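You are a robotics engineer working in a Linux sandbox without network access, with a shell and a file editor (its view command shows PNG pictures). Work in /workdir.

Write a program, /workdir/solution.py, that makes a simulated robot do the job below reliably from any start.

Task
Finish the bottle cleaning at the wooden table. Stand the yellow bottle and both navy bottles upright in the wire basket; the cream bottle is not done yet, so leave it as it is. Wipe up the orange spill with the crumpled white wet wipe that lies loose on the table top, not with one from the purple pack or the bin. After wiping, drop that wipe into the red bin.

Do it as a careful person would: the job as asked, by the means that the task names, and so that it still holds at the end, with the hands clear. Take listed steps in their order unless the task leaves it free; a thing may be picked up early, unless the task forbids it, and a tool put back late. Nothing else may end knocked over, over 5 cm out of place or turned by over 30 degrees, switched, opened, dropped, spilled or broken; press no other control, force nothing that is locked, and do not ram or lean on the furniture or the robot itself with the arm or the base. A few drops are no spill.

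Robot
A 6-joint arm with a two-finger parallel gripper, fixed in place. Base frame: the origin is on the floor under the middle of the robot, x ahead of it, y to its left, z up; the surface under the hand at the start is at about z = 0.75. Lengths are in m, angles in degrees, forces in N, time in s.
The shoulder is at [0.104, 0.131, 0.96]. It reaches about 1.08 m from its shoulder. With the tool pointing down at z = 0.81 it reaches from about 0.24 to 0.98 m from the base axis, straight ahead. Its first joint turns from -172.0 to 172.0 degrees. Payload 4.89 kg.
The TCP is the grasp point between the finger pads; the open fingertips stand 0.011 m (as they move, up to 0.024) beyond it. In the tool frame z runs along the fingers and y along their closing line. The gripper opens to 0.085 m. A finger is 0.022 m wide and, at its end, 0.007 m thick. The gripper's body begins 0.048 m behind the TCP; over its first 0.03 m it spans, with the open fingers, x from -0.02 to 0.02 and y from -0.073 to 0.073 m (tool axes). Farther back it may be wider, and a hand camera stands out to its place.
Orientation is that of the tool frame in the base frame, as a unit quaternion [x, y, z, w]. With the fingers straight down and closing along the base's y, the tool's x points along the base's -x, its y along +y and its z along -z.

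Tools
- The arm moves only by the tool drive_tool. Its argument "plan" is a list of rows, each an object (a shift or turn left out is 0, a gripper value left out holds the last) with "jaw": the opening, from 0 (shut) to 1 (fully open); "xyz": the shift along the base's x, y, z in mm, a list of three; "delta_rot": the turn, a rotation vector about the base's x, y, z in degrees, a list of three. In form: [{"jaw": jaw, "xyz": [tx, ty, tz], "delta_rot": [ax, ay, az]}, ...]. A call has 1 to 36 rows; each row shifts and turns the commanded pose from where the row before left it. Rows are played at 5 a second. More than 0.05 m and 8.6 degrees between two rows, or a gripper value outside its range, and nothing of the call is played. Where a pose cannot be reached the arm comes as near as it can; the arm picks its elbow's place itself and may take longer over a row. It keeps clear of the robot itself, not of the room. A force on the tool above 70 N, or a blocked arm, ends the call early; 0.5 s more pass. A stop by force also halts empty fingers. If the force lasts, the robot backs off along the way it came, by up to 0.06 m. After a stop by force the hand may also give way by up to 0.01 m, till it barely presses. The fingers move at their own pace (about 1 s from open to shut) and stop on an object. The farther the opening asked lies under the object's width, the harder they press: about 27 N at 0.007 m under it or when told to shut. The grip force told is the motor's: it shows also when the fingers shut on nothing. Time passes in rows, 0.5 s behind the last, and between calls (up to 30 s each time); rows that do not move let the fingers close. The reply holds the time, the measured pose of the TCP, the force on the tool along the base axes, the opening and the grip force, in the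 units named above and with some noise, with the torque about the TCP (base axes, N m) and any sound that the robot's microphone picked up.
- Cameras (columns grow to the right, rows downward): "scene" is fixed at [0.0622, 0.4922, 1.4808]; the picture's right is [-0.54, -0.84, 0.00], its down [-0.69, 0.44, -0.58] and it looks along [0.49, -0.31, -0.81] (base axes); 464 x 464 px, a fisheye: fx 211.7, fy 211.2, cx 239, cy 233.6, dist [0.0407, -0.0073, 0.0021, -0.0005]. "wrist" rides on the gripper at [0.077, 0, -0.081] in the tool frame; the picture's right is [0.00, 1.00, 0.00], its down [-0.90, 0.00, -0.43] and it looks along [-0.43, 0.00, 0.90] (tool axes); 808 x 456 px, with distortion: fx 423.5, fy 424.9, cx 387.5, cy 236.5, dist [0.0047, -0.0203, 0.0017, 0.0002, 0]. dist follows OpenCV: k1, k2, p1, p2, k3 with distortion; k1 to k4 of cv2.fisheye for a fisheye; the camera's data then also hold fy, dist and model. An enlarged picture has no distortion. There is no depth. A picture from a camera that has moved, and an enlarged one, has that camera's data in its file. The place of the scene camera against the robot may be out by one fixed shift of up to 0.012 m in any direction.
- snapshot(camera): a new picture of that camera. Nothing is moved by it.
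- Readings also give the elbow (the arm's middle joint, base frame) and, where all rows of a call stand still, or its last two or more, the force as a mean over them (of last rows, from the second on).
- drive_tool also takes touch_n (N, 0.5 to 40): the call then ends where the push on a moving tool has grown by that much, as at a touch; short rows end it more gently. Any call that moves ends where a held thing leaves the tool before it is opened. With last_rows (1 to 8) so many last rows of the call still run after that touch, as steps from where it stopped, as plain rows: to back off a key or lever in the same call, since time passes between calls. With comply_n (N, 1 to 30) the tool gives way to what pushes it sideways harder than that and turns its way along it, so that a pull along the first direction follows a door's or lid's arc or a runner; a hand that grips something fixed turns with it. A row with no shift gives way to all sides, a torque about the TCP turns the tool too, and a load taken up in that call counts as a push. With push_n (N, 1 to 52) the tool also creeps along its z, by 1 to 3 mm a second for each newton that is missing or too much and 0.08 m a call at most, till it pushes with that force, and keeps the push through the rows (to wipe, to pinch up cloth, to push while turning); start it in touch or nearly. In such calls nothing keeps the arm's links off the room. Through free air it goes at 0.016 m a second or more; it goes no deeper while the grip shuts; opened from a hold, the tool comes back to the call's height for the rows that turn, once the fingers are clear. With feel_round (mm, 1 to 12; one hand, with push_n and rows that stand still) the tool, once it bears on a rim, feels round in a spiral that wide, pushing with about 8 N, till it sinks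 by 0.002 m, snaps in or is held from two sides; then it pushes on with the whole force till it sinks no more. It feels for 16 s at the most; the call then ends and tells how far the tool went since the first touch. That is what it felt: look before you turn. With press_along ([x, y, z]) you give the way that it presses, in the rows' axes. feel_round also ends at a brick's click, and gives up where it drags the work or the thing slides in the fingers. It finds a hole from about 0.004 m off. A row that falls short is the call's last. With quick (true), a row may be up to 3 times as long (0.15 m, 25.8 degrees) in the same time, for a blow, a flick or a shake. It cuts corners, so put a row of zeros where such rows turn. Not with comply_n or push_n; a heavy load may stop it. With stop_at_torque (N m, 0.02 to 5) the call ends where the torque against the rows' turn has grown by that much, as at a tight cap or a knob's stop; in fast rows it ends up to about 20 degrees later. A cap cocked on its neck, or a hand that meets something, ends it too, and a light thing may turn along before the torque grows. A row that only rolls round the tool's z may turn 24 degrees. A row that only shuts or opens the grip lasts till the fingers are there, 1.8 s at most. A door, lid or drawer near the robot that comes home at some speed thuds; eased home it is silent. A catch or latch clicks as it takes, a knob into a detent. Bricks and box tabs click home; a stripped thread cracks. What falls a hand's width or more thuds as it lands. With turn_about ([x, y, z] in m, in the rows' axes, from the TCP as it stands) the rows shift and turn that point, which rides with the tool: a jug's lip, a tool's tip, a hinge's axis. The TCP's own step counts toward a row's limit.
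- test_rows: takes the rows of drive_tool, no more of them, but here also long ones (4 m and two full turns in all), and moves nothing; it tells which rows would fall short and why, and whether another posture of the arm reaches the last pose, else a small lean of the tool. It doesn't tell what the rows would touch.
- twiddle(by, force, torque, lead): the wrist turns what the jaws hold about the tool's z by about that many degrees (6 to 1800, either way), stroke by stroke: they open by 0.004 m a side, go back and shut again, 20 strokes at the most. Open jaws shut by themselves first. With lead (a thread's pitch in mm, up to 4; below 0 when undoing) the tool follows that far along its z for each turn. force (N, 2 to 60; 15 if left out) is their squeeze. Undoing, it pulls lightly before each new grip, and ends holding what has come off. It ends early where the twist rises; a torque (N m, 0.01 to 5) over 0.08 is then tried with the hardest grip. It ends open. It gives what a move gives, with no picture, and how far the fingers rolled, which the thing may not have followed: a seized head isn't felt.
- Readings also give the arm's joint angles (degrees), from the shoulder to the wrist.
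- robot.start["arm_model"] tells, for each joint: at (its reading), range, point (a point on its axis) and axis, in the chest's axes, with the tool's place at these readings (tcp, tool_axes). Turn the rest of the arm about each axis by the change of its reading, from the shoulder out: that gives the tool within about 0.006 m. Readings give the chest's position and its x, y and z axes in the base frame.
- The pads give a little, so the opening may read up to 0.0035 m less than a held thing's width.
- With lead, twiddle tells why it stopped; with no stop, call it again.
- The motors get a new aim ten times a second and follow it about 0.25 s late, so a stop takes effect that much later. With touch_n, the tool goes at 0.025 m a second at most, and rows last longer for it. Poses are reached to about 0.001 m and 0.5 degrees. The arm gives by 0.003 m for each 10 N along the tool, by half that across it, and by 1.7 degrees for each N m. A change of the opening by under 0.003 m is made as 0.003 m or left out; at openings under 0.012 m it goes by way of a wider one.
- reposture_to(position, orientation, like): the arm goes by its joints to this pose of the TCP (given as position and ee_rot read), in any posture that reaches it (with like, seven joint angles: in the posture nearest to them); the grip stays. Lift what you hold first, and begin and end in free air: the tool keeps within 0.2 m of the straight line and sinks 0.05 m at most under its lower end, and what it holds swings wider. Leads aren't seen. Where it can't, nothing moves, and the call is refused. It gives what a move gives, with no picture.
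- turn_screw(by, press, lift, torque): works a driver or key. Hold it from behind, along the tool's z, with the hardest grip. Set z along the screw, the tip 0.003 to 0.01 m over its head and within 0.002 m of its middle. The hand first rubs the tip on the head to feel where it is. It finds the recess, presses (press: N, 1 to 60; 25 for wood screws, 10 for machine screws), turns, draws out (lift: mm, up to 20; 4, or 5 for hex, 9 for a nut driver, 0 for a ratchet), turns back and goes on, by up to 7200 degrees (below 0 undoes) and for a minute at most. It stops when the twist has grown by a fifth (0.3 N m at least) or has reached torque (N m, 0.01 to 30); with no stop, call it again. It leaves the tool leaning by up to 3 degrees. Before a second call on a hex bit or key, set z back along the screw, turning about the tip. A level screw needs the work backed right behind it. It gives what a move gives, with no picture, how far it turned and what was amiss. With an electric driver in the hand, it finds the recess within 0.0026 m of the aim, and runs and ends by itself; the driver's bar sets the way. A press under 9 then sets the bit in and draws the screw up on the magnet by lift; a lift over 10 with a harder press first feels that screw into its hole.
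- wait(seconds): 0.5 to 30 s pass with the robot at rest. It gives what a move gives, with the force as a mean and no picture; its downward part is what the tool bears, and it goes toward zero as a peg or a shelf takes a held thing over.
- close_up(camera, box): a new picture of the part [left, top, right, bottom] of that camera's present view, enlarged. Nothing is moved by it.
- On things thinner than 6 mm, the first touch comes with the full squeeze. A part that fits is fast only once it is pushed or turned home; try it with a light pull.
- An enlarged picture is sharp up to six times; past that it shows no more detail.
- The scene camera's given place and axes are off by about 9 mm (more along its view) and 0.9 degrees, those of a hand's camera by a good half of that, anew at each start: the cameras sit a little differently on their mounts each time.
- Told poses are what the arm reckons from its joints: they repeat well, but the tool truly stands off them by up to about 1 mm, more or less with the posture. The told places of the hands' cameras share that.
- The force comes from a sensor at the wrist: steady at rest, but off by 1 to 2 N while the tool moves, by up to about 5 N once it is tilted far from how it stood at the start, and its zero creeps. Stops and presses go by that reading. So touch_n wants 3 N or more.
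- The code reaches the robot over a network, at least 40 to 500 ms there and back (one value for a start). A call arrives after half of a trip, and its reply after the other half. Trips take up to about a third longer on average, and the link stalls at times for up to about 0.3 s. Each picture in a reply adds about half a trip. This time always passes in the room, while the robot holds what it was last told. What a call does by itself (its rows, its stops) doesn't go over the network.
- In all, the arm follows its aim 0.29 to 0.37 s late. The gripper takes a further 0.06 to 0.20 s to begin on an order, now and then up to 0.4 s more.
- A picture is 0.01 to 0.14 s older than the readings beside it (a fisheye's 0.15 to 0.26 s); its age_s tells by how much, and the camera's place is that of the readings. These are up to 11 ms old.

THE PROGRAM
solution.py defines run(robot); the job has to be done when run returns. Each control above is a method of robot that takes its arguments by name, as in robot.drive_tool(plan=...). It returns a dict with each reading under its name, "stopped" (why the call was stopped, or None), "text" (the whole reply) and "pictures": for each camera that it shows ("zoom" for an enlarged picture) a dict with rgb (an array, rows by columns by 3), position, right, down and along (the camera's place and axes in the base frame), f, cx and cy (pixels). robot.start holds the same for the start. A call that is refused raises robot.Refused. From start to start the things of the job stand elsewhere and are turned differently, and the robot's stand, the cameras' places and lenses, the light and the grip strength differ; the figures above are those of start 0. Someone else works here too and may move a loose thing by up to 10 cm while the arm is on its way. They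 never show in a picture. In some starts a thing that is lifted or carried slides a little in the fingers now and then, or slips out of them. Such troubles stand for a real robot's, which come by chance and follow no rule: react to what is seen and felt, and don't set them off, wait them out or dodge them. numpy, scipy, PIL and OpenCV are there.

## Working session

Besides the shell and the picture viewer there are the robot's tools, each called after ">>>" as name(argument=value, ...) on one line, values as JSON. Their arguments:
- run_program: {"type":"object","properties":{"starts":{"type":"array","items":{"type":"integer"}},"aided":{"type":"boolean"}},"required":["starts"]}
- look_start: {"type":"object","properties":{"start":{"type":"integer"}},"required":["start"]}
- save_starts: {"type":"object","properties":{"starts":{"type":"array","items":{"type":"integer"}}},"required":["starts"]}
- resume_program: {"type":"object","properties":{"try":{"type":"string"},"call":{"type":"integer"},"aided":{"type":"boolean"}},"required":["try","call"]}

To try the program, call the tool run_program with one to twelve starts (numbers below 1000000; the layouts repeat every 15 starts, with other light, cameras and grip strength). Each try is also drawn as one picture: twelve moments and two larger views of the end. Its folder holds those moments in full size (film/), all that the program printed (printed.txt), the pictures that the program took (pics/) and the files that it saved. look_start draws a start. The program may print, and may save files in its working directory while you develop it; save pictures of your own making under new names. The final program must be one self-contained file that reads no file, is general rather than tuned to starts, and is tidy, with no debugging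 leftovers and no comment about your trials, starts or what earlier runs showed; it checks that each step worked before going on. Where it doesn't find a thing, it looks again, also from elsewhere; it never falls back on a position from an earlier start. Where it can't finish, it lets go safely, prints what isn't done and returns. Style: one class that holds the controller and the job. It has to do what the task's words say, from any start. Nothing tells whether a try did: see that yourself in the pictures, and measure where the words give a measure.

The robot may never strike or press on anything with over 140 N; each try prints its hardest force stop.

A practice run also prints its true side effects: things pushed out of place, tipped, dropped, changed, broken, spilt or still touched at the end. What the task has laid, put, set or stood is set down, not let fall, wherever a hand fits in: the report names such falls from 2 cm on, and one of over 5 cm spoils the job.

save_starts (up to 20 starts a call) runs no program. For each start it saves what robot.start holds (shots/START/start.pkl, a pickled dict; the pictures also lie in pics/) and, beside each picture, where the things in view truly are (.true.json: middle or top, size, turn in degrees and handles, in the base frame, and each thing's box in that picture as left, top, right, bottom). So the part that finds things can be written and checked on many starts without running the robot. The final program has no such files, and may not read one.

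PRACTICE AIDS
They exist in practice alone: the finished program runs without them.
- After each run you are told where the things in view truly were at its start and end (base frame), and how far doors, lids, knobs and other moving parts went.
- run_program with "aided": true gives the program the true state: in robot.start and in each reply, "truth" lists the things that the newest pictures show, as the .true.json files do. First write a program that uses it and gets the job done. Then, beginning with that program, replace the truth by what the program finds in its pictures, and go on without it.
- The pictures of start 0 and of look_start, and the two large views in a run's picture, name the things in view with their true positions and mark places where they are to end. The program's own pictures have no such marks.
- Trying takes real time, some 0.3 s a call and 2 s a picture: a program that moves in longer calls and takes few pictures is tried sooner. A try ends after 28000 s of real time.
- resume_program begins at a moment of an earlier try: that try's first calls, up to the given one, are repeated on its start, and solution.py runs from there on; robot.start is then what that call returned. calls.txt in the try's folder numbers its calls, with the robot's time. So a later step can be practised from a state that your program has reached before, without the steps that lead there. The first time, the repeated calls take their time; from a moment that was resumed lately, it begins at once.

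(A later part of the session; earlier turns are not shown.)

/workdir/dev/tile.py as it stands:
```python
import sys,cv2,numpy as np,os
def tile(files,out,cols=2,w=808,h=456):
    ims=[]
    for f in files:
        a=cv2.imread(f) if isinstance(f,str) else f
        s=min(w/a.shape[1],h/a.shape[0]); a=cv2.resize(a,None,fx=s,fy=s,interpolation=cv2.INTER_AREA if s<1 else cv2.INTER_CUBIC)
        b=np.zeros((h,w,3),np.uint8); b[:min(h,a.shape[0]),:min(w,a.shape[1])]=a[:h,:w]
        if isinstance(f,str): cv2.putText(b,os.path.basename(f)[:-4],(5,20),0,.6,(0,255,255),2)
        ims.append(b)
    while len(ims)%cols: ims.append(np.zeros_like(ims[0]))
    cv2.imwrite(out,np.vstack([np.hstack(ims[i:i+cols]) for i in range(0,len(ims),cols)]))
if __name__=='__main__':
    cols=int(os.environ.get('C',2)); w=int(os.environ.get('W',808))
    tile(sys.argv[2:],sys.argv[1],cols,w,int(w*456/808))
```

>>> run_program(starts=[30,31,32,33,34,35,36,37], aided=true)

```text
start 30: the program ran to its end; ended at 44 s after 26 calls; force stops 0; side effects: none; picture: runs/005_start30/film.png
truly, at the start (base frame, m): yellow bottle middle [1.016, 0.233, 0.827], turned 52.0 degrees; basket top [0.388, -0.102, 0.755], turned -95.0 degrees; navy bottle middle [0.925, -0.002, 0.834], turned -139.0 degrees; navy bottle middle [0.992, -0.188, 0.834], turned -61.0 degrees; wet wipe middle [0.679, -0.036, 0.759], its own corners [[0.69, -0.017, 0.756], [0.725, 0.005, 0.753], [0.63, -0.083, 0.772], [0.638, -0.095, 0.75]], 27% lying open; red bin middle [0.399, 0.3, 0.871], turned 169.0 degrees
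truly, at the end (base frame, m): yellow bottle middle [1.016, 0.233, 0.827], turned 52.0 degrees; basket top [0.388, -0.102, 0.755], turned -95.0 degrees; navy bottle middle [0.925, -0.002, 0.834], turned -139.0 degrees; navy bottle middle [0.992, -0.188, 0.834], turned -61.0 degrees; wet wipe middle [0.679, -0.036, 0.759], its own corners [[0.69, -0.017, 0.756], [0.725, 0.005, 0.753], [0.63, -0.083, 0.772], [0.638, -0.095, 0.75]], 27% lying open; red bin middle [0.399, 0.3, 0.871], turned 169.0 degrees; stained wipe middle [0.419, 0.34, 0.981], its own corners [[0.433, 0.33, 0.974], [0.484, 0.308, 0.977], [0.361, 0.392, 0.988], [0.347, 0.349, 0.972]], 31% lying open; stained wipe middle [0.389, 0.26, 0.981], its own corners [[0.373, 0.269, 0.976], [0.324, 0.297, 0.98], [0.439, 0.205, 0.992], [0.454, 0.239, 0.96]], 30% lying open; dried wipe wad middle [0.457, 0.321, 0.951], turned 80.0 degrees; dried wipe wad middle [0.38, 0.358, 0.951], turned 170.0 degrees; dried wipe wad middle [0.419, 0.242, 0.951], turned -69.0 degrees; dried wipe wad middle [0.344, 0.28, 0.952], turned 152.0 degrees; dried wipe wad middle [0.456, 0.314, 0.907], turned -110.0 degrees; dried wipe wad middle [0.39, 0.357, 0.908], turned -155.0 degrees; dried wipe wad middle [0.412, 0.242, 0.908], turned -147.0 degrees; dried wipe wad middle [0.345, 0.288, 0.908], turned -27.0 degrees
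truly, parts that move: navy bottle lid turns from 0 (shut) to 150 (open) degrees: -0 at the start, -0 to -0 on the way, -0 at the end; cream bottle lid turns from 0 (shut) to 150 (open) degrees: -0 at the start, -0 to -0 on the way, -0 at the end; yellow bottle lid turns from 0 (shut) to 150 (open) degrees: -0 at the start, -0 to -0 on the way, -0 at the end; navy bottle lid turns from 0 (shut) to 150 (open) degrees: -0 at the start, -0 to -0 on the way, -0 at the end; navy bottle lid turns from 0 (shut) to 150 (open) degrees: -0 at the start, -0 to -0 on the way, -0 at the end
GO [  0.5   -0.12   1.36 -55.    -5.  ] None
GO [  0.5    0.1    1.36  50.   -12.  ] None
GO [ 0.72  0.    1.28  0.   -5.  ] None
GO [  0.42  -0.15   1.36   0.   -25.  ] None
GO [  0.8707   0.2719   1.0305 -15.0007  26.8812] None
GO [ 0.9608  0.2079  1.0026 24.4896 13.2443] None
GO [  0.8466   0.036    1.0661 -25.882   11.1982] None
GO [ 0.8987 -0.0673  1.0057 68.0684 16.4966] None
GO [  0.87    -0.1201   1.0309 -29.1075  26.2536] None
GO [ 0.8679 -0.2279  0.9902 17.8067 32.7804] None
GO [  0.634    0.0316   1.125   25.5169 -11.8991] None
GO [  0.4309  -0.1455   1.2284 -45.3625 -22.1661] None
GO [  0.4395   0.3283   1.2241  34.9478 -20.9309] None

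start 31: the program ran to its end; ended at 54 s after 26 calls; force stops 0; side effects: none; picture: runs/005_start31/film.png
truly, at the start (base frame, m): yellow bottle middle [0.626, 0.002, 0.827], turned 98.0 degrees; basket top [0.37, -0.177, 0.755], turned 111.0 degrees; navy bottle middle [0.744, -0.189, 0.834], turned 84.0 degrees; navy bottle middle [0.94, -0.322, 0.834], turned 9.0 degrees; wet wipe middle [0.679, -0.286, 0.759], its own corners [[0.69, -0.267, 0.756], [0.725, -0.244, 0.753], [0.63, -0.333, 0.772], [0.638, -0.345, 0.75]], 27% lying open; red bin middle [0.443, 0.193, 0.871], turned 171.0 degrees; stained wipe middle [0.435, 0.153, 0.981], its own corners [[0.418, 0.161, 0.976], [0.369, 0.186, 0.98], [0.488, 0.1, 0.992], [0.501, 0.135, 0.96]], 31% lying open; dried wipe wad middle [0.466, 0.136, 0.951], turned -66.0 degrees; yellow bottle lid middle [0.626, 0.002, 0.907], turned to -0.0 degrees (shut 0.0, open 150.0); dried wipe wad middle [0.389, 0.171, 0.952], turned 155.0 degrees; dried wipe wad middle [0.459, 0.135, 0.907], turned -144.0 degrees; stained wipe middle [0.458, 0.234, 0.981], its own corners [[0.475, 0.225, 0.974], [0.527, 0.208, 0.978], [0.394, 0.278, 0.99], [0.386, 0.237, 0.967]], 30% lying open; dried wipe wad middle [0.499, 0.217, 0.951], turned 84.0 degrees; dried wipe wad middle [0.389, 0.178, 0.908], turned -24.0 degrees; navy bottle lid middle [0.744, -0.189, 0.922], turned to -0.0 degrees (shut 0.0, open 150.0); dried wipe wad middle [0.42, 0.248, 0.951], turned 173.0 degrees
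truly, at the end (base frame, m): yellow bottle middle [0.626, 0.002, 0.827], turned 98.0 degrees; basket top [0.37, -0.177, 0.755], turned 111.0 degrees; navy bottle middle [0.744, -0.189, 0.834], turned 84.0 degrees; navy bottle middle [0.94, -0.322, 0.834], turned 9.0 degrees; wet wipe middle [0.679, -0.286, 0.759], its own corners [[0.69, -0.267, 0.756], [0.725, -0.244, 0.753], [0.63, -0.333, 0.772], [0.638, -0.345, 0.75]], 27% lying open; red bin middle [0.443, 0.193, 0.871], turned 171.0 degrees; stained wipe middle [0.458, 0.234, 0.981], its own corners [[0.475, 0.225, 0.974], [0.527, 0.208, 0.978], [0.394, 0.278, 0.99], [0.386, 0.237, 0.967]], 30% lying open; stained wipe middle [0.435, 0.153, 0.981], its own corners [[0.418, 0.161, 0.976], [0.369, 0.186, 0.98], [0.488, 0.1, 0.992], [0.501, 0.135, 0.96]], 31% lying open; dried wipe wad middle [0.499, 0.217, 0.951], turned 84.0 degrees; dried wipe wad middle [0.466, 0.136, 0.951], turned -66.0 degrees; dried wipe wad middle [0.42, 0.248, 0.951], turned 173.0 degrees; dried wipe wad middle [0.389, 0.171, 0.952], turned 155.0 degrees; dried wipe wad middle [0.499, 0.211, 0.907], turned -106.0 degrees; dried wipe wad middle [0.432, 0.248, 0.908], turned -152.0 degrees; dried wipe wad middle [0.459, 0.135, 0.907], turned -144.0 degrees; dried wipe wad middle [0.389, 0.178, 0.908], turned -24.0 degrees
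truly, parts that move: yellow bottle lid turns from 0 (shut) to 150 (open) degrees: -0 at the start, -0 to -0 on the way, -0 at the end; navy bottle lid turns from 0 (shut) to 150 (open) degrees: -0 at the start, -0 to -0 on the way, -0 at the end; cream bottle lid turns from 0 (shut) to 150 (open) degrees: -0 at the start, -0 to -0 on the way, -0 at the end; navy bottle lid turns from 0 (shut) to 150 (open) degrees: -0 at the start, -0 to -0 on the way, -0 at the end; navy bottle lid turns from 0 (shut) to 150 (open) degrees: -0 at the start, -0 to -0 on the way, -0 at the end
GO [  0.5   -0.12   1.36 -55.    -5.  ] None
GO [  0.5    0.1    1.36  50.   -12.  ] None
GO [ 0.72  0.    1.28  0.   -5.  ] None
GO [  0.42  -0.15   1.36   0.   -25.  ] None
GO [  0.5542   0.0155   1.0391 -10.6776  10.7479] None
GO [ 0.5937 -0.0391  1.0282 51.8791  7.2156] None
GO [  0.6951  -0.1432   1.1021 -43.1388   3.559 ] None
GO [ 0.729  -0.1959  1.0084 24.6315  0.4423] None
GO [  0.8114  -0.2387   1.0235 -32.9291  29.7486] None
GO [ 0.865  -0.3603  0.9753 27.0734 26.8417] None
GO [  0.6514  -0.2143   1.0713   7.7021 -13.8571] None
GO [  0.43    -0.2018   1.2798 -22.4341 -22.3937] None
GO [  0.5207   0.2147   1.2924  15.5746 -26.531 ] None

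start 32: the program ran to its end; ended at 43 s after 26 calls; force stops 0; side effects: none; picture: runs/005_start32/film.png
truly, at the start (base frame, m): yellow bottle middle [1.049, 0.251, 0.827], turned -93.0 degrees; basket top [0.397, 0.002, 0.755], turned -86.0 degrees; navy bottle middle [1.039, 0.029, 0.834], turned 119.0 degrees; navy bottle middle [0.967, -0.148, 0.834], turned 126.0 degrees; wet wipe middle [0.729, 0.014, 0.759], its own corners [[0.74, 0.033, 0.756], [0.775, 0.055, 0.753], [0.68, -0.033, 0.772], [0.688, -0.045, 0.75]], 27% lying open; red bin middle [0.388, 0.395, 0.871], turned -174.0 degrees; stained wipe middle [0.39, 0.354, 0.981], its own corners [[0.372, 0.359, 0.976], [0.318, 0.37, 0.98], [0.454, 0.315, 0.992], [0.459, 0.353, 0.96]], 31% lying open; stained wipe middle [0.395, 0.439, 0.981], its own corners [[0.412, 0.434, 0.974], [0.467, 0.427, 0.977], [0.325, 0.472, 0.989], [0.324, 0.427, 0.972]], 31% lying open; dried wipe wad middle [0.341, 0.36, 0.952], turned 169.0 degrees; dried wipe wad middle [0.424, 0.346, 0.951], turned -52.0 degrees; dried wipe wad middle [0.353, 0.445, 0.952], turned -173.0 degrees; dried wipe wad middle [0.438, 0.432, 0.951], turned 97.0 degrees; dried wipe wad middle [0.34, 0.368, 0.908], turned -10.0 degrees; dried wipe wad middle [0.418, 0.343, 0.907], turned -130.0 degrees; dried wipe wad middle [0.363, 0.447, 0.908], turned -138.0 degrees; dried wipe wad middle [0.438, 0.425, 0.907], turned -93.0 degrees
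truly, at the end (base frame, m): yellow bottle middle [1.049, 0.251, 0.827], turned -93.0 degrees; basket top [0.397, 0.002, 0.755], turned -86.0 degrees; navy bottle middle [1.039, 0.029, 0.834], turned 119.0 degrees; navy bottle middle [0.967, -0.148, 0.834], turned 126.0 degrees; wet wipe middle [0.729, 0.014, 0.759], its own corners [[0.74, 0.033, 0.756], [0.775, 0.055, 0.753], [0.68, -0.033, 0.772], [0.688, -0.045, 0.75]], 27% lying open; red bin middle [0.388, 0.395, 0.871], turned -174.0 degrees; stained wipe middle [0.39, 0.354, 0.981], its own corners [[0.372, 0.359, 0.976], [0.318, 0.37, 0.98], [0.454, 0.315, 0.992], [0.459, 0.353, 0.96]], 31% lying open; stained wipe middle [0.395, 0.439, 0.981], its own corners [[0.412, 0.434, 0.974], [0.467, 0.427, 0.977], [0.325, 0.472, 0.989], [0.324, 0.427, 0.972]], 31% lying open; dried wipe wad middle [0.438, 0.432, 0.951], turned 97.0 degrees; dried wipe wad middle [0.424, 0.346, 0.951], turned -52.0 degrees; dried wipe wad middle [0.353, 0.445, 0.952], turned -173.0 degrees; dried wipe wad middle [0.341, 0.36, 0.952], turned 169.0 degrees; dried wipe wad middle [0.438, 0.425, 0.907], turned -93.0 degrees; dried wipe wad middle [0.418, 0.343, 0.907], turned -130.0 degrees; dried wipe wad middle [0.34, 0.368, 0.908], turned -10.0 degrees; dried wipe wad middle [0.363, 0.447, 0.908], turned -138.0 degrees
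truly, parts that move: cream bottle lid turns from 0 (shut) to 150 (open) degrees: -0 at the start, -0 to -0 on the way, -0 at the end; yellow bottle lid turns from 0 (shut) to 150 (open) degrees: -0 at the start, -0 to -0 on the way, -0 at the end; navy bottle lid turns from 0 (shut) to 150 (open) degrees: -0 at the start, -0 to -0 on the way, -0 at the end; navy bottle lid turns from 0 (shut) to 150 (open) degrees: -0 at the start, -0 to -0 on the way, -0 at the end; navy bottle lid turns from 0 (shut) to 150 (open) degrees: -0 at the start, -0 to -0 on the way, -0 at the end
GO [  0.5   -0.12   1.36 -55.    -5.  ] None
GO [  0.5    0.1    1.36  50.   -12.  ] None
GO [ 0.72  0.    1.28  0.   -5.  ] None
GO [  0.42  -0.15   1.36   0.   -25.  ] None
GO [  0.9075   0.2764   1.0191 -10.1793  27.7903] None
GO [ 0.9468  0.2028  1.0007 25.243  25.7308] None
GO [  0.9367   0.0774   1.0607 -25.3072  16.9185] None
GO [ 0.9771 -0.02    0.9788 38.3253 24.5873] None
GO [  0.8916  -0.1291   1.0301 -14.0674  14.1066] None
GO [ 0.9217 -0.1773  1.0037 32.8849 12.4268] None
GO [  0.7038   0.0912   1.133   25.9766 -15.4444] None
GO [  0.4612  -0.0768   1.1888 -50.8319 -28.846 ] None
GO [  0.4118   0.3924   1.2709  -6.2282 -15.4982] None

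start 33: the program ran to its end; ended at 53 s after 26 calls; force stops 0; side effects: none; picture: runs/005_start33/film.png
truly, at the start (base frame, m): yellow bottle middle [0.802, 0.17, 0.827], turned 129.0 degrees; basket top [0.432, -0.413, 0.755], turned -99.0 degrees; navy bottle middle [0.924, -0.191, 0.834], turned -26.0 degrees; navy bottle middle [0.911, -0.269, 0.834], turned 145.0 degrees; wet wipe middle [0.778, -0.236, 0.759], its own corners [[0.79, -0.217, 0.756], [0.825, -0.195, 0.753], [0.73, -0.283, 0.772], [0.738, -0.295, 0.75]], 27% lying open; red bin middle [0.487, 0.248, 0.871], turned 91.0 degrees
truly, at the end (base frame, m): yellow bottle middle [0.802, 0.17, 0.827], turned 129.0 degrees; basket top [0.432, -0.413, 0.755], turned -99.0 degrees; navy bottle middle [0.924, -0.191, 0.834], turned -26.0 degrees; navy bottle middle [0.911, -0.269, 0.834], turned 145.0 degrees; wet wipe middle [0.778, -0.236, 0.759], its own corners [[0.79, -0.217, 0.756], [0.825, -0.195, 0.753], [0.73, -0.283, 0.772], [0.738, -0.295, 0.75]], 27% lying open; red bin middle [0.487, 0.248, 0.871], turned 91.0 degrees; stained wipe middle [0.531, 0.237, 0.981], its own corners [[0.524, 0.221, 0.973], [0.512, 0.167, 0.977], [0.57, 0.304, 0.989], [0.524, 0.309, 0.972]], 31% lying open; stained wipe middle [0.446, 0.249, 0.981], its own corners [[0.452, 0.267, 0.976], [0.468, 0.32, 0.98], [0.402, 0.188, 0.992], [0.439, 0.181, 0.96]], 30% lying open; dried wipe wad middle [0.54, 0.279, 0.952], turned 92.0 degrees; dried wipe wad middle [0.52, 0.196, 0.951], turned 2.0 degrees; dried wipe wad middle [0.456, 0.298, 0.952], turned 75.0 degrees; dried wipe wad middle [0.435, 0.216, 0.951], turned -147.0 degrees; dried wipe wad middle [0.541, 0.269, 0.908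], turned 127.0 degrees; dried wipe wad middle [0.464, 0.298, 0.908], turned -104.0 degrees; dried wipe wad middle [0.513, 0.195, 0.908], turned 172.0 degrees; dried wipe wad middle [0.433, 0.222, 0.907], turned 135.0 degrees
truly, parts that move: yellow bottle lid turns from 0 (shut) to 150 (open) degrees: -0 at the start, -0 to -0 on the way, -0 at the end; cream bottle lid turns from 0 (shut) to 150 (open) degrees: -0 at the start, -0 to -0 on the way, -0 at the end; navy bottle lid turns from 0 (shut) to 150 (open) degrees: -0 at the start, -0 to -0 on the way, -0 at the end; navy bottle lid turns from 0 (shut) to 150 (open) degrees: -0 at the start, -0 to -0 on the way, -0 at the end
GO [  0.5   -0.12   1.36 -55.    -5.  ] None
GO [  0.5    0.1    1.36  50.   -12.  ] None
GO [ 0.72  0.    1.28  0.   -5.  ] None
GO [  0.42  -0.15   1.36   0.   -25.  ] None
GO [  0.7508   0.1893   1.0684 -20.648    3.4016] None
GO [ 0.7504  0.0454  1.0057 67.5053 28.8039] None
GO [  0.8664  -0.0615   1.0223 -66.033   28.1456] None
GO [ 0.8529 -0.2099  0.9981 14.8804 18.8182] None
GO [  0.871   -0.2397   1.0692 -36.267    2.8613] None
GO [ 0.8561 -0.3212  1.0312 43.5385 13.4821] None
GO [  0.7707  -0.1715   1.0637  -9.5158 -17.5996] None
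GO [  0.4738  -0.4435   1.206  -36.08   -20.8696] None
GO [  0.5285   0.2733   1.238   31.3688 -20.6574] None

start 34: the program ran to its end; ended at 56 s after 26 calls; force stops 0; side effects: none; picture: runs/005_start34/film.png
truly, at the start (base frame, m): yellow bottle middle [1.006, 0.125, 0.827], turned 50.0 degrees; basket top [0.359, -0.377, 0.755], turned 180.0 degrees; navy bottle middle [0.955, -0.146, 0.834], turned 43.0 degrees; navy bottle middle [1.015, -0.335, 0.834], turned -141.0 degrees; wet wipe middle [0.679, -0.286, 0.759], its own corners [[0.69, -0.267, 0.756], [0.725, -0.244, 0.753], [0.63, -0.333, 0.772], [0.638, -0.345, 0.75]], 27% lying open; red bin middle [0.431, 0.211, 0.871], turned 56.0 degrees; stained wipe middle [0.461, 0.18, 0.981], its own corners [[0.446, 0.169, 0.974], [0.408, 0.129, 0.978], [0.529, 0.219, 0.99], [0.494, 0.244, 0.967]], 31% lying open; dried wipe wad middle [0.428, 0.15, 0.951], turned -31.0 degrees; stained wipe middle [0.398, 0.236, 0.981], its own corners [[0.413, 0.247, 0.976], [0.457, 0.281, 0.98], [0.328, 0.211, 0.992], [0.353, 0.183, 0.96]], 31% lying open; dried wipe wad middle [0.49, 0.209, 0.951], turned 58.0 degrees; dried wipe wad middle [0.423, 0.153, 0.907], turned 139.0 degrees; dried wipe wad middle [0.37, 0.215, 0.951], turned 179.0 degrees; dried wipe wad middle [0.486, 0.197, 0.908], turned 93.0 degrees; dried wipe wad middle [0.434, 0.27, 0.952], turned 40.0 degrees; dried wipe wad middle [0.412, 0.16, 0.864], turned -1.0 degrees; dried wipe wad middle [0.372, 0.221, 0.908], turned 100.0 degrees
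truly, at the end (base frame, m): yellow bottle middle [1.006, 0.125, 0.827], turned 50.0 degrees; basket top [0.359, -0.377, 0.755], turned 180.0 degrees; navy bottle middle [0.955, -0.146, 0.834], turned 43.0 degrees; navy bottle middle [1.015, -0.335, 0.834], turned -141.0 degrees; wet wipe middle [0.679, -0.286, 0.759], its own corners [[0.69, -0.267, 0.756], [0.725, -0.244, 0.753], [0.63, -0.333, 0.772], [0.638, -0.345, 0.75]], 27% lying open; red bin middle [0.431, 0.211, 0.871], turned 56.0 degrees; stained wipe middle [0.461, 0.18, 0.981], its own corners [[0.446, 0.169, 0.974], [0.408, 0.129, 0.978], [0.529, 0.219, 0.99], [0.494, 0.244, 0.967]], 31% lying open; stained wipe middle [0.398, 0.236, 0.981], its own corners [[0.413, 0.247, 0.976], [0.457, 0.281, 0.98], [0.328, 0.211, 0.992], [0.353, 0.183, 0.96]], 31% lying open; dried wipe wad middle [0.49, 0.209, 0.951], turned 58.0 degrees; dried wipe wad middle [0.434, 0.27, 0.952], turned 40.0 degrees; dried wipe wad middle [0.428, 0.15, 0.951], turned -31.0 degrees; dried wipe wad middle [0.37, 0.215, 0.951], turned 179.0 degrees; dried wipe wad middle [0.441, 0.266, 0.908], turned -139.0 degrees; dried wipe wad middle [0.486, 0.197, 0.908], turned 93.0 degrees; dried wipe wad middle [0.423, 0.153, 0.907], turned 139.0 degrees; dried wipe wad middle [0.372, 0.221, 0.908], turned 100.0 degrees
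truly, parts that move: cream bottle lid turns from 0 (shut) to 150 (open) degrees: -0 at the start, -0 to -0 on the way, -0 at the end; yellow bottle lid turns from 0 (shut) to 150 (open) degrees: -0 at the start, -0 to -0 on the way, -0 at the end; navy bottle lid turns from 0 (shut) to 150 (open) degrees: -0 at the start, -0 to -0 on the way, -0 at the end; navy bottle lid turns from 0 (shut) to 150 (open) degrees: -0 at the start, -0 to -0 on the way, -0 at the end; navy bottle lid turns from 0 (shut) to 150 (open) degrees: -0 at the start, -0 to -0 on the way, -0 at the end
GO [  0.5   -0.12   1.36 -55.    -5.  ] None
GO [  0.5    0.1    1.36  50.   -12.  ] None
GO [ 0.72  0.    1.28  0.   -5.  ] None
GO [  0.42  -0.15   1.36   0.   -25.  ] None
GO [  0.8462   0.1851   1.0316 -20.5939  29.7387] None
GO [ 0.9441  0.0637  0.9629 44.7416 29.0074] None
GO [  0.9043  -0.0158   1.0215 -68.7102  27.9464] None
GO [ 0.8955 -0.1954  0.98   39.6821 23.8714] None
GO [  0.9298  -0.305    1.0145 -19.3938  19.6205] None
GO [ 0.9036 -0.3902  1.0192 26.3438 25.6876] None
GO [  0.6808  -0.2241   1.0451 -10.9271 -19.3419] None
GO [  0.4014  -0.3907   1.2186 -17.8572 -19.7623] None
GO [  0.4835   0.2411   1.2467  29.8894 -23.2861] None

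start 35: the program ran to its end; ended at 45 s after 26 calls; force stops 0; side effects: none; picture: runs/005_start35/film.png
truly, at the start (base frame, m): yellow bottle middle [0.829, 0.042, 0.827], turned -149.0 degrees; basket top [0.398, -0.368, 0.755], turned -72.0 degrees; navy bottle middle [0.94, -0.154, 0.834], turned 51.0 degrees; navy bottle middle [0.912, -0.346, 0.834], turned -32.0 degrees; wet wipe middle [0.729, -0.286, 0.759], its own corners [[0.74, -0.267, 0.756], [0.775, -0.244, 0.753], [0.68, -0.333, 0.772], [0.688, -0.345, 0.75]], 27% lying open; red bin middle [0.529, 0.104, 0.871], turned -93.0 degrees; stained wipe middle [0.486, 0.117, 0.981], its own corners [[0.494, 0.133, 0.973], [0.509, 0.187, 0.977], [0.443, 0.052, 0.989], [0.488, 0.045, 0.972]], 31% lying open; dried wipe wad middle [0.5, 0.158, 0.951], turned 178.0 degrees; stained wipe middle [0.57, 0.1, 0.981], its own corners [[0.563, 0.083, 0.976], [0.543, 0.031, 0.98], [0.617, 0.158, 0.992], [0.581, 0.168, 0.96]], 31% lying open; dried wipe wad middle [0.475, 0.076, 0.951], turned -92.0 degrees; dried wipe wad middle [0.583, 0.132, 0.951], turned 30.0 degrees; dried wipe wad middle [0.557, 0.052, 0.952], turned -109.0 degrees; dried wipe wad middle [0.506, 0.158, 0.907], turned -12.0 degrees; dried wipe wad middle [0.474, 0.087, 0.908], turned -57.0 degrees; dried wipe wad middle [0.549, 0.052, 0.908], turned 72.0 degrees; dried wipe wad middle [0.585, 0.126, 0.907], turned -49.0 degrees
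truly, at the end (base frame, m): yellow bottle middle [0.829, 0.042, 0.827], turned -149.0 degrees; basket top [0.398, -0.368, 0.755], turned -72.0 degrees; navy bottle middle [0.94, -0.154, 0.834], turned 51.0 degrees; navy bottle middle [0.912, -0.346, 0.834], turned -32.0 degrees; wet wipe middle [0.729, -0.286, 0.759], its own corners [[0.74, -0.267, 0.756], [0.775, -0.244, 0.753], [0.68, -0.333, 0.772], [0.688, -0.345, 0.75]], 27% lying open; red bin middle [0.529, 0.104, 0.871], turned -93.0 degrees; stained wipe middle [0.57, 0.1, 0.981], its own corners [[0.563, 0.083, 0.976], [0.543, 0.031, 0.98], [0.617, 0.158, 0.992], [0.581, 0.168, 0.96]], 31% lying open; stained wipe middle [0.486, 0.117, 0.981], its own corners [[0.494, 0.133, 0.973], [0.509, 0.187, 0.977], [0.443, 0.052, 0.989], [0.488, 0.045, 0.972]], 31% lying open; dried wipe wad middle [0.583, 0.132, 0.951], turned 30.0 degrees; dried wipe wad middle [0.557, 0.052, 0.952], turned -109.0 degrees; dried wipe wad middle [0.5, 0.158, 0.951], turned 178.0 degrees; dried wipe wad middle [0.475, 0.076, 0.951], turned -92.0 degrees; dried wipe wad middle [0.585, 0.126, 0.907], turned -49.0 degrees; dried wipe wad middle [0.506, 0.158, 0.907], turned -12.0 degrees; dried wipe wad middle [0.549, 0.052, 0.908], turned 72.0 degrees; dried wipe wad middle [0.474, 0.087, 0.908], turned -57.0 degrees
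truly, parts that move: yellow bottle lid turns from 0 (shut) to 150 (open) degrees: -0 at the start, -0 to -0 on the way, -0 at the end; cream bottle lid turns from 0 (shut) to 150 (open) degrees: -0 at the start, -0 to -0 on the way, -0 at the end; navy bottle lid turns from 0 (shut) to 150 (open) degrees: -0 at the start, -0 to -0 on the way, -0 at the end; navy bottle lid turns from 0 (shut) to 150 (open) degrees: -0 at the start, -0 to -0 on the way, -0 at the end; navy bottle lid turns from 0 (shut) to 150 (open) degrees: -0 at the start, -0 to -0 on the way, -0 at the end
GO [  0.5   -0.12   1.36 -55.    -5.  ] None
GO [  0.5    0.1    1.36  50.   -12.  ] None
GO [ 0.72  0.    1.28  0.   -5.  ] None
GO [  0.42  -0.15   1.36   0.   -25.  ] None
GO [  0.7956   0.1039   1.037  -61.6584  10.4013] None
GO [ 0.7597  0.021   1.027  16.8436 12.2892] None
GO [  0.892   -0.0776   1.0514 -57.8579  13.7178] None
GO [ 0.8612 -0.2162  0.9884 38.2943 27.3477] None
GO [  0.8324  -0.3024   1.0911 -28.7247   9.1218] None
GO [ 0.8269 -0.3931  1.0279 28.9523 18.7584] None
GO [  0.7408  -0.2337   1.0742 -18.8188 -21.6031] None
GO [  0.4903  -0.3824   1.1938  -8.8719 -27.4517] None
GO [  0.5487   0.117    1.2467  33.3696 -15.0105] None

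start 36: the program ran to its end; ended at 43 s after 26 calls; force stops 0; side effects: none; picture: runs/005_start36/film.png
truly, at the start (base frame, m): yellow bottle middle [0.967, 0.019, 0.827], turned 56.0 degrees; basket top [0.385, -0.346, 0.755], turned 55.0 degrees; navy bottle middle [0.964, -0.197, 0.834], turned -79.0 degrees; navy bottle middle [1.046, -0.258, 0.834], turned -19.0 degrees; wet wipe middle [0.728, -0.286, 0.759], its own corners [[0.74, -0.267, 0.756], [0.775, -0.245, 0.753], [0.68, -0.333, 0.772], [0.688, -0.345, 0.75]], 27% lying open; red bin middle [0.474, 0.153, 0.871], turned 174.0 degrees; stained wipe middle [0.468, 0.113, 0.981], its own corners [[0.451, 0.121, 0.976], [0.4, 0.143, 0.98], [0.523, 0.062, 0.992], [0.535, 0.097, 0.96]], 29% lying open; dried wipe wad middle [0.5, 0.098, 0.951], turned -63.0 degrees; dried wipe wad middle [0.421, 0.128, 0.952], turned 158.0 degrees; dried wipe wad middle [0.493, 0.096, 0.907], turned -142.0 degrees
truly, at the end (base frame, m): yellow bottle middle [0.967, 0.019, 0.827], turned 56.0 degrees; basket top [0.385, -0.346, 0.755], turned 55.0 degrees; navy bottle middle [0.964, -0.197, 0.834], turned -79.0 degrees; navy bottle middle [1.046, -0.258, 0.834], turned -19.0 degrees; wet wipe middle [0.728, -0.286, 0.759], its own corners [[0.74, -0.267, 0.756], [0.775, -0.245, 0.753], [0.68, -0.333, 0.772], [0.688, -0.345, 0.75]], 27% lying open; red bin middle [0.474, 0.153, 0.871], turned 174.0 degrees; stained wipe middle [0.487, 0.194, 0.981], its own corners [[0.504, 0.186, 0.974], [0.557, 0.171, 0.978], [0.421, 0.235, 0.99], [0.415, 0.194, 0.967]], 31% lying open; stained wipe middle [0.468, 0.113, 0.981], its own corners [[0.451, 0.121, 0.976], [0.4, 0.143, 0.98],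 [0.523, 0.062, 0.992], [0.535, 0.097, 0.96]], 29% lying open; dried wipe wad middle [0.529, 0.18, 0.951], turned 87.0 degrees; dried wipe wad middle [0.5, 0.098, 0.951], turned -63.0 degrees; dried wipe wad middle [0.448, 0.206, 0.951], turned 176.0 degrees; dried wipe wad middle [0.421, 0.128, 0.952], turned 158.0 degrees; dried wipe wad middle [0.529, 0.173, 0.907], turned -103.0 degrees; dried wipe wad middle [0.493, 0.096, 0.907], turned -142.0 degrees; dried wipe wad middle [0.461, 0.208, 0.908], turned -149.0 degrees; dried wipe wad middle [0.421, 0.136, 0.908], turned -21.0 degrees
truly, parts that move: cream bottle lid turns from 0 (shut) to 150 (open) degrees: -0 at the start, -0 to -0 on the way, -0 at the end; yellow bottle lid turns from 0 (shut) to 150 (open) degrees: -0 at the start, -0 to -0 on the way, -0 at the end; navy bottle lid turns from 0 (shut) to 150 (open) degrees: -0 at the start, -0 to -0 on the way, -0 at the end; navy bottle lid turns from 0 (shut) to 150 (open) degrees: -0 at the start, -0 to -0 on the way, -0 at the end; navy bottle lid turns from 0 (shut) to 150 (open) degrees: -0 at the start, -0 to -0 on the way, -0 at the end
GO [  0.5   -0.12   1.36 -55.    -5.  ] None
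GO [  0.5    0.1    1.36  50.   -12.  ] None
GO [ 0.72  0.    1.28  0.   -5.  ] None
GO [  0.42  -0.15   1.36   0.   -25.  ] None
GO [  0.8656   0.1108   1.0238 -42.1345  25.7814] None
GO [ 0.8625 -0.0487  0.9936 32.9357 29.4324] None
GO [  0.8026  -0.1361   1.0466 -20.6772  28.6909] None
GO [ 0.9188 -0.2472  0.9925 47.9829 18.3806] None
GO [  0.9242  -0.175    1.063  -34.2801  22.4487] None
GO [ 0.9364 -0.3416  1.0034 37.3099 31.1983] None
GO [  0.6912  -0.2142   1.0952  29.2843 -12.7635] None
GO [  0.4664  -0.3565   1.2485  -7.3645 -24.937 ] None
GO [  0.5439   0.1406   1.215  -10.0691 -26.3873] None

start 37: the program ran to its end; ended at 56 s after 26 calls; force stops 0; side effects: none; picture: runs/005_start37/film.png
truly, at the start (base frame, m): yellow bottle middle [0.663, 0.038, 0.827], turned 61.0 degrees; basket top [0.403, -0.15, 0.755], turned 127.0 degrees; navy bottle middle [0.943, -0.2, 0.834], turned -70.0 degrees; navy bottle middle [0.982, -0.283, 0.834], turned -22.0 degrees; wet wipe middle [0.729, -0.286, 0.759], its own corners [[0.74, -0.267, 0.756], [0.775, -0.244, 0.753], [0.68, -0.333, 0.772], [0.688, -0.345, 0.75]], 27% lying open; red bin middle [0.42, 0.215, 0.871], turned -115.0 degrees; wire basket middle [0.403, -0.15, 0.825], turned 127.0 degrees
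truly, at the end (base frame, m): yellow bottle middle [0.663, 0.038, 0.827], turned 61.0 degrees; basket top [0.403, -0.15, 0.755], turned 127.0 degrees; navy bottle middle [0.943, -0.2, 0.834], turned -70.0 degrees; navy bottle middle [0.982, -0.283, 0.834], turned -22.0 degrees; wet wipe middle [0.729, -0.286, 0.759], its own corners [[0.74, -0.267, 0.756], [0.775, -0.244, 0.753], [0.68, -0.333, 0.772], [0.688, -0.345, 0.75]], 27% lying open; red bin middle [0.42, 0.215, 0.871], turned -115.0 degrees; stained wipe middle [0.456, 0.196, 0.981], its own corners [[0.443, 0.183, 0.976], [0.406, 0.142, 0.98], [0.522, 0.232, 0.992], [0.492, 0.255, 0.959]], 31% lying open; stained wipe middle [0.385, 0.241, 0.981], its own corners [[0.399, 0.255, 0.974], [0.43, 0.3, 0.978], [0.325, 0.192, 0.99], [0.363, 0.173, 0.968]], 30% lying open; dried wipe wad middle [0.481, 0.221, 0.951], turned 8.0 degrees; dried wipe wad middle [0.413, 0.276, 0.951], turned 158.0 degrees; dried wipe wad middle [0.426, 0.157, 0.952], turned -131.0 degrees; dried wipe wad middle [0.361, 0.208, 0.951], turned -113.0 degrees; dried wipe wad middle [0.48, 0.215, 0.907], turned -71.0 degrees; dried wipe wad middle [0.419, 0.274, 0.907], turned -32.0 degrees; dried wipe wad middle [0.419, 0.16, 0.908], turned 50.0 degrees; dried wipe wad middle [0.364, 0.22, 0.908], turned -78.0 degrees
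truly, parts that move: yellow bottle lid turns from 0 (shut) to 150 (open) degrees: -0 at the start, -0 to -0 on the way, -0 at the end; cream bottle lid turns from 0 (shut) to 150 (open) degrees: -0 at the start, -0 to -0 on the way, -0 at the end; navy bottle lid turns from 0 (shut) to 150 (open) degrees: -0 at the start, -0 to -0 on the way, -0 at the end; navy bottle lid turns from 0 (shut) to 150 (open) degrees: -0 at the start, -0 to -0 on the way, -0 at the end
GO [  0.5   -0.12   1.36 -55.    -5.  ] None
GO [  0.5    0.1    1.36  50.   -12.  ] None
GO [ 0.72  0.    1.28  0.   -5.  ] None
GO [  0.42  -0.15   1.36   0.   -25.  ] None
GO [  0.5962   0.1059   1.0897 -45.5025   9.3578] None
GO [ 0.609  -0.0079  0.9805 40.4135 20.3766] None
GO [  0.8651  -0.1156   1.0874 -47.3037  13.8594] None
GO [ 0.8487 -0.2707  0.985  36.847  31.7168] None
GO [  0.8743  -0.2617   1.0257 -11.1667  21.723 ] None
GO [ 0.8862 -0.3852  0.9917 46.8345 34.1095] None
GO [  0.6767  -0.2152   1.0987  -3.5602 -10.1446] None
GO [  0.4554  -0.2006   1.2134 -44.0095 -24.0286] None
GO [  0.4926   0.2668   1.293   35.5266 -28.0733] None
```

```bash
cd /workdir
cat > dev/t_ortho.py <<'E'
import sys; sys.path.insert(0,'/workdir/dev')
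from base import *
def project(p,X):
    d=X-p['position'];z=np.maximum(d@p['along'],1e-3);x=d@p['right']/z;y=d@p['down']/z
    k1,k2,p1,p2,k3=p['dist'];r2=np.minimum(x*x+y*y,2);g=1+r2*(k1+r2*(k2+r2*k3))
    return np.stack([p['cx']+p['f']*(x*g+2*p1*x*y+p2*(r2+2*x*x)),p['cy']+p['fy']*(y*g+p1*(r2+2*y*y)+2*p2*x*y)],-1)
xs=np.arange(.1,1.2,.003);ys=np.arange(-.85,.7,.003)
G=np.stack(np.broadcast_arrays(xs[:,None],ys[None],.75),-1)
ims=[]
for s in (30,34,36):
    L,T=pickle.load(open(f'runs/005_start{s}/log.pkl','rb'))
    row=[]
    for tag,last,o in L[1:5]:
        p=o['pictures']['wrist'];uv=project(p,G).astype(np.float32)
        row.append(cv2.remap(p['rgb'],uv[...,0],uv[...,1],cv2.INTER_LINEAR))
    ims.append(np.hstack(row))
cv2.imwrite('dev/a.png',np.vstack(ims)[:,:,::-1])
E
python3 dev/t_ortho.py
```

```text
(no output)
```

View /workdir/dev/a.png

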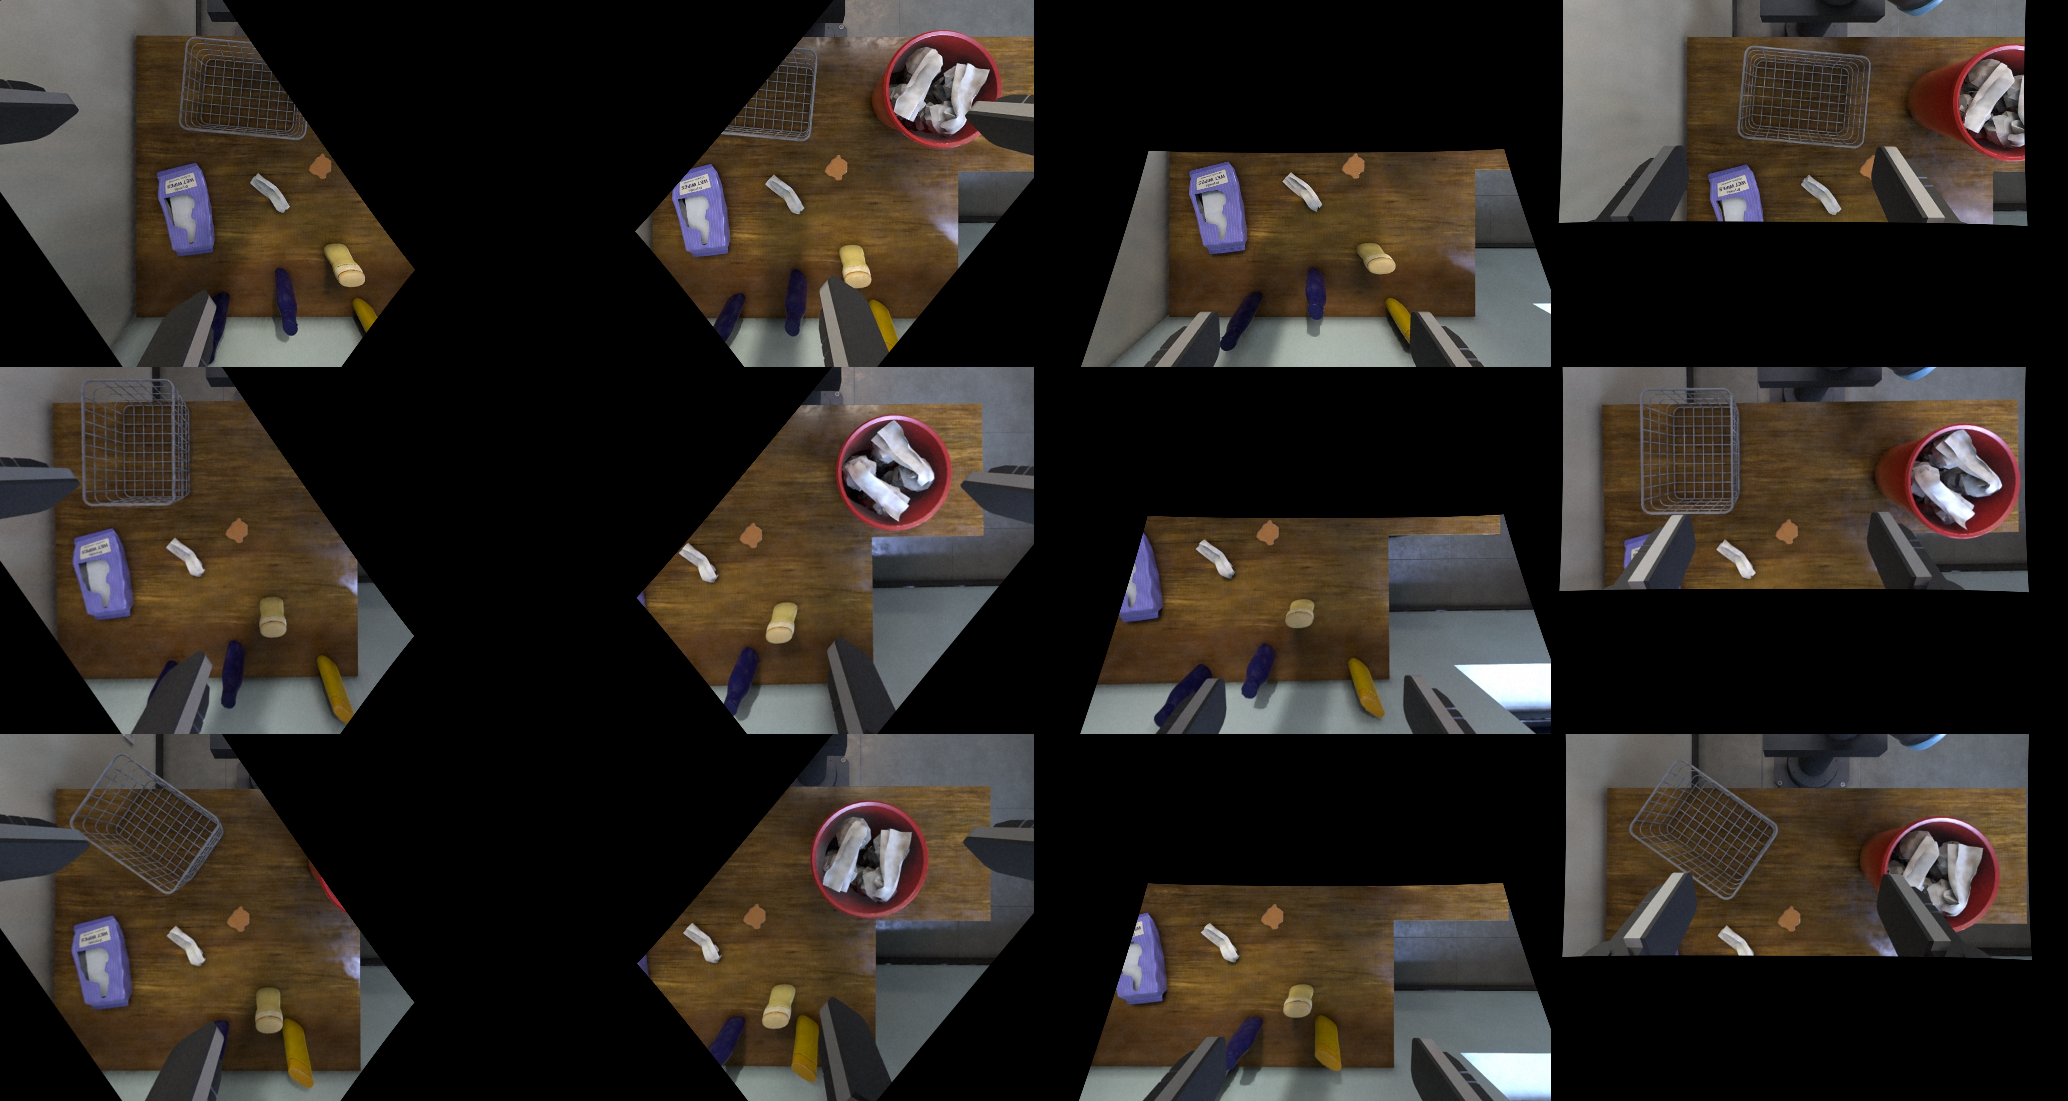

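```bash
cd /workdir; cat > dev/t_col.py <<'E'
import sys; sys.path.insert(0,'/workdir/dev')
from base import *
import glob
def project(p,X):
    d=X-p['position'];z=np.maximum(d@p['along'],1e-3);x=d@p['right']/z;y=d@p['down']/z
    k1,k2,p1,p2,k3=p['dist'];r2=np.minimum(x*x+y*y,2);g=1+r2*(k1+r2*(k2+r2*k3))
    return np.stack([p['cx']+p['f']*(x*g+2*p1*x*y+p2*(r2+2*x*x)),p['cy']+p['fy']*(y*g+p1*(r2+2*y*y)+2*p2*x*y)],-1)
rng=np.random.default_rng(0)
S={}
for s in range(30,38):
    L,T=pickle.load(open(f'runs/005_start{s}/log.pkl','rb'))
    get=lambda n:[t for t in T if t['name']==n]
    w=np.array(get('wet wipe')[0]['centre'])
    p=L[0][2]['pictures']['wrist'];R=Ro.from_quat(L[0][1]['ee_rot']).as_matrix()
    print(s,R.T@(p['position']-L[0][1]['position']),R.T@p['along'],[np.round(np.median(o['pictures']['wrist']['rgb'][:300].reshape(-1,3),0)).astype(int).tolist() for _,_,o in L[3:8]])
    for tag,last,o in L:
        p=o['pictures']['wrist'];im=cv2.GaussianBlur(p['rgb'],(0,0),1).astype(float)
        def add(n,X):
            uv=project(p,X);ok=(uv>0).all(1)&(uv[:,0]<807)&(uv[:,1]<335);uv=uv[ok].astype(int)
            S.setdefault(n,[]).append(im[uv[:,1],uv[:,0]])
        for n in ('navy bottle','yellow bottle','cream bottle'):
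            for t in get(n): add(n,t['centre']+rng.uniform(-1,1,(40,3))*[.005,.005,t['size'][2]*.45])
        add('spill',w+[-.081,.144,-.009]+rng.uniform(-1,1,(30,3))*[.013,.013,0])
        add('wipe',w+rng.uniform(-1,1,(30,3))*[.008,.008,0])
        add('pack',w+[.05,-.243,.015]+rng.uniform(-1,1,(60,3))*[.1,.04,0])
        add('bin',get('red bin')[0]['centre']+np.array([0,0,-.07])+rng.uniform(-1,1,(30,3))*[.05,.05,0.04])
        add('wood',w+[.1,.1,-.009]+rng.uniform(-1,1,(200,3))*[.25,.35,0])
C={'wood':(90,90,90),'pack':(255,100,200),'bin':(0,0,255),'navy bottle':(255,0,0),'yellow bottle':(0,200,255),'cream bottle':(0,180,0),'spill':(0,120,255),'wipe':(200,200,0)}
out=np.full((800,1600,3),255,np.uint8)
for n,c in C.items():
    a=np.log(np.vstack(S[n])+6);rg=a[:,0]-a[:,1];bg=a[:,2]-a[:,1]
    for x,y,z in zip(rg,bg,a[:,1]):
        cv2.circle(out,(int(300+x*400),int(300-y*200)),1,c,-1);cv2.circle(out,(int(800+(z-2)*220),int(300-y*200)),1,c,-1)
for v in np.arange(-2,1.6,.5): cv2.line(out,(0,int(300-v*200)),(1600,int(300-v*200)),(200,200,200));cv2.putText(out,str(v),(0,int(300-v*200)),0,.5,0)
for v in np.arange(-.5,1.2,.25): cv2.line(out,(int(300+v*400),0),(int(300+v*400),800),(200,200,200));cv2.putText(out,str(v),(int(300+v*400),790),0,.5,0)
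for v in np.arange(2.5,5.6,.5): cv2.line(out,(int(800+(v-2)*220),0),(int(800+(v-2)*220),800),(200,200,200));cv2.putText(out,str(v),(int(800+(v-2)*220),790),0,.5,0)
cv2.imwrite('dev/a.png',out)
E
python3 dev/t_col.py; W=400 C=5 python3 dev/tile.py dev/b.png $(for s in 30 31 33 34 35 36 37; do ls runs/005_start$s/pics/*wrist.png | sed -n '6,9p;12p'; done)
```

```text
30 [ 0.0764 -0.0006 -0.0808] [-0.43   -0.0015  0.9029] [[83, 64, 37], [97, 84, 79], [95, 89, 72], [91, 71, 41], [80, 59, 31]]
31 [ 0.0761 -0.0002 -0.0809] [-0.4308  0.0005  0.9024] [[72, 56, 33], [74, 61, 54], [72, 53, 31], [56, 40, 22], [65, 47, 24]]
32 [ 0.0764 -0.0002 -0.081 ] [-0.4309  0.0015  0.9024] [[72, 56, 34], [96, 93, 96], [76, 58, 33], [81, 72, 49], [76, 57, 31]]
33 [ 0.0778  0.0004 -0.0809] [-0.4304  0.0008  0.9026] [[86, 67, 39], [92, 86, 80], [88, 69, 39], [93, 68, 40], [87, 67, 37]]
34 [ 0.0778 -0.0007 -0.0807] [-0.4301  0.0001  0.9028] [[82, 65, 39], [84, 68, 62], [82, 86, 83], [66, 66, 65], [86, 79, 63]]
35 [ 0.0762  0.     -0.0808] [-0.4305  0.0017  0.9026] [[77, 59, 33], [87, 76, 61], [70, 52, 26], [73, 57, 30], [83, 65, 32]]
36 [ 0.0778  0.0004 -0.0809] [-0.4318  0.      0.902 ] [[83, 66, 39], [85, 77, 69], [86, 69, 34], [79, 68, 48], [79, 63, 32]]
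37 [ 0.0777  0.0007 -0.0813] [-0.4295  0.      0.9031] [[78, 64, 38], [86, 78, 78], [81, 66, 39], [68, 54, 31], [83, 67, 36]]
```

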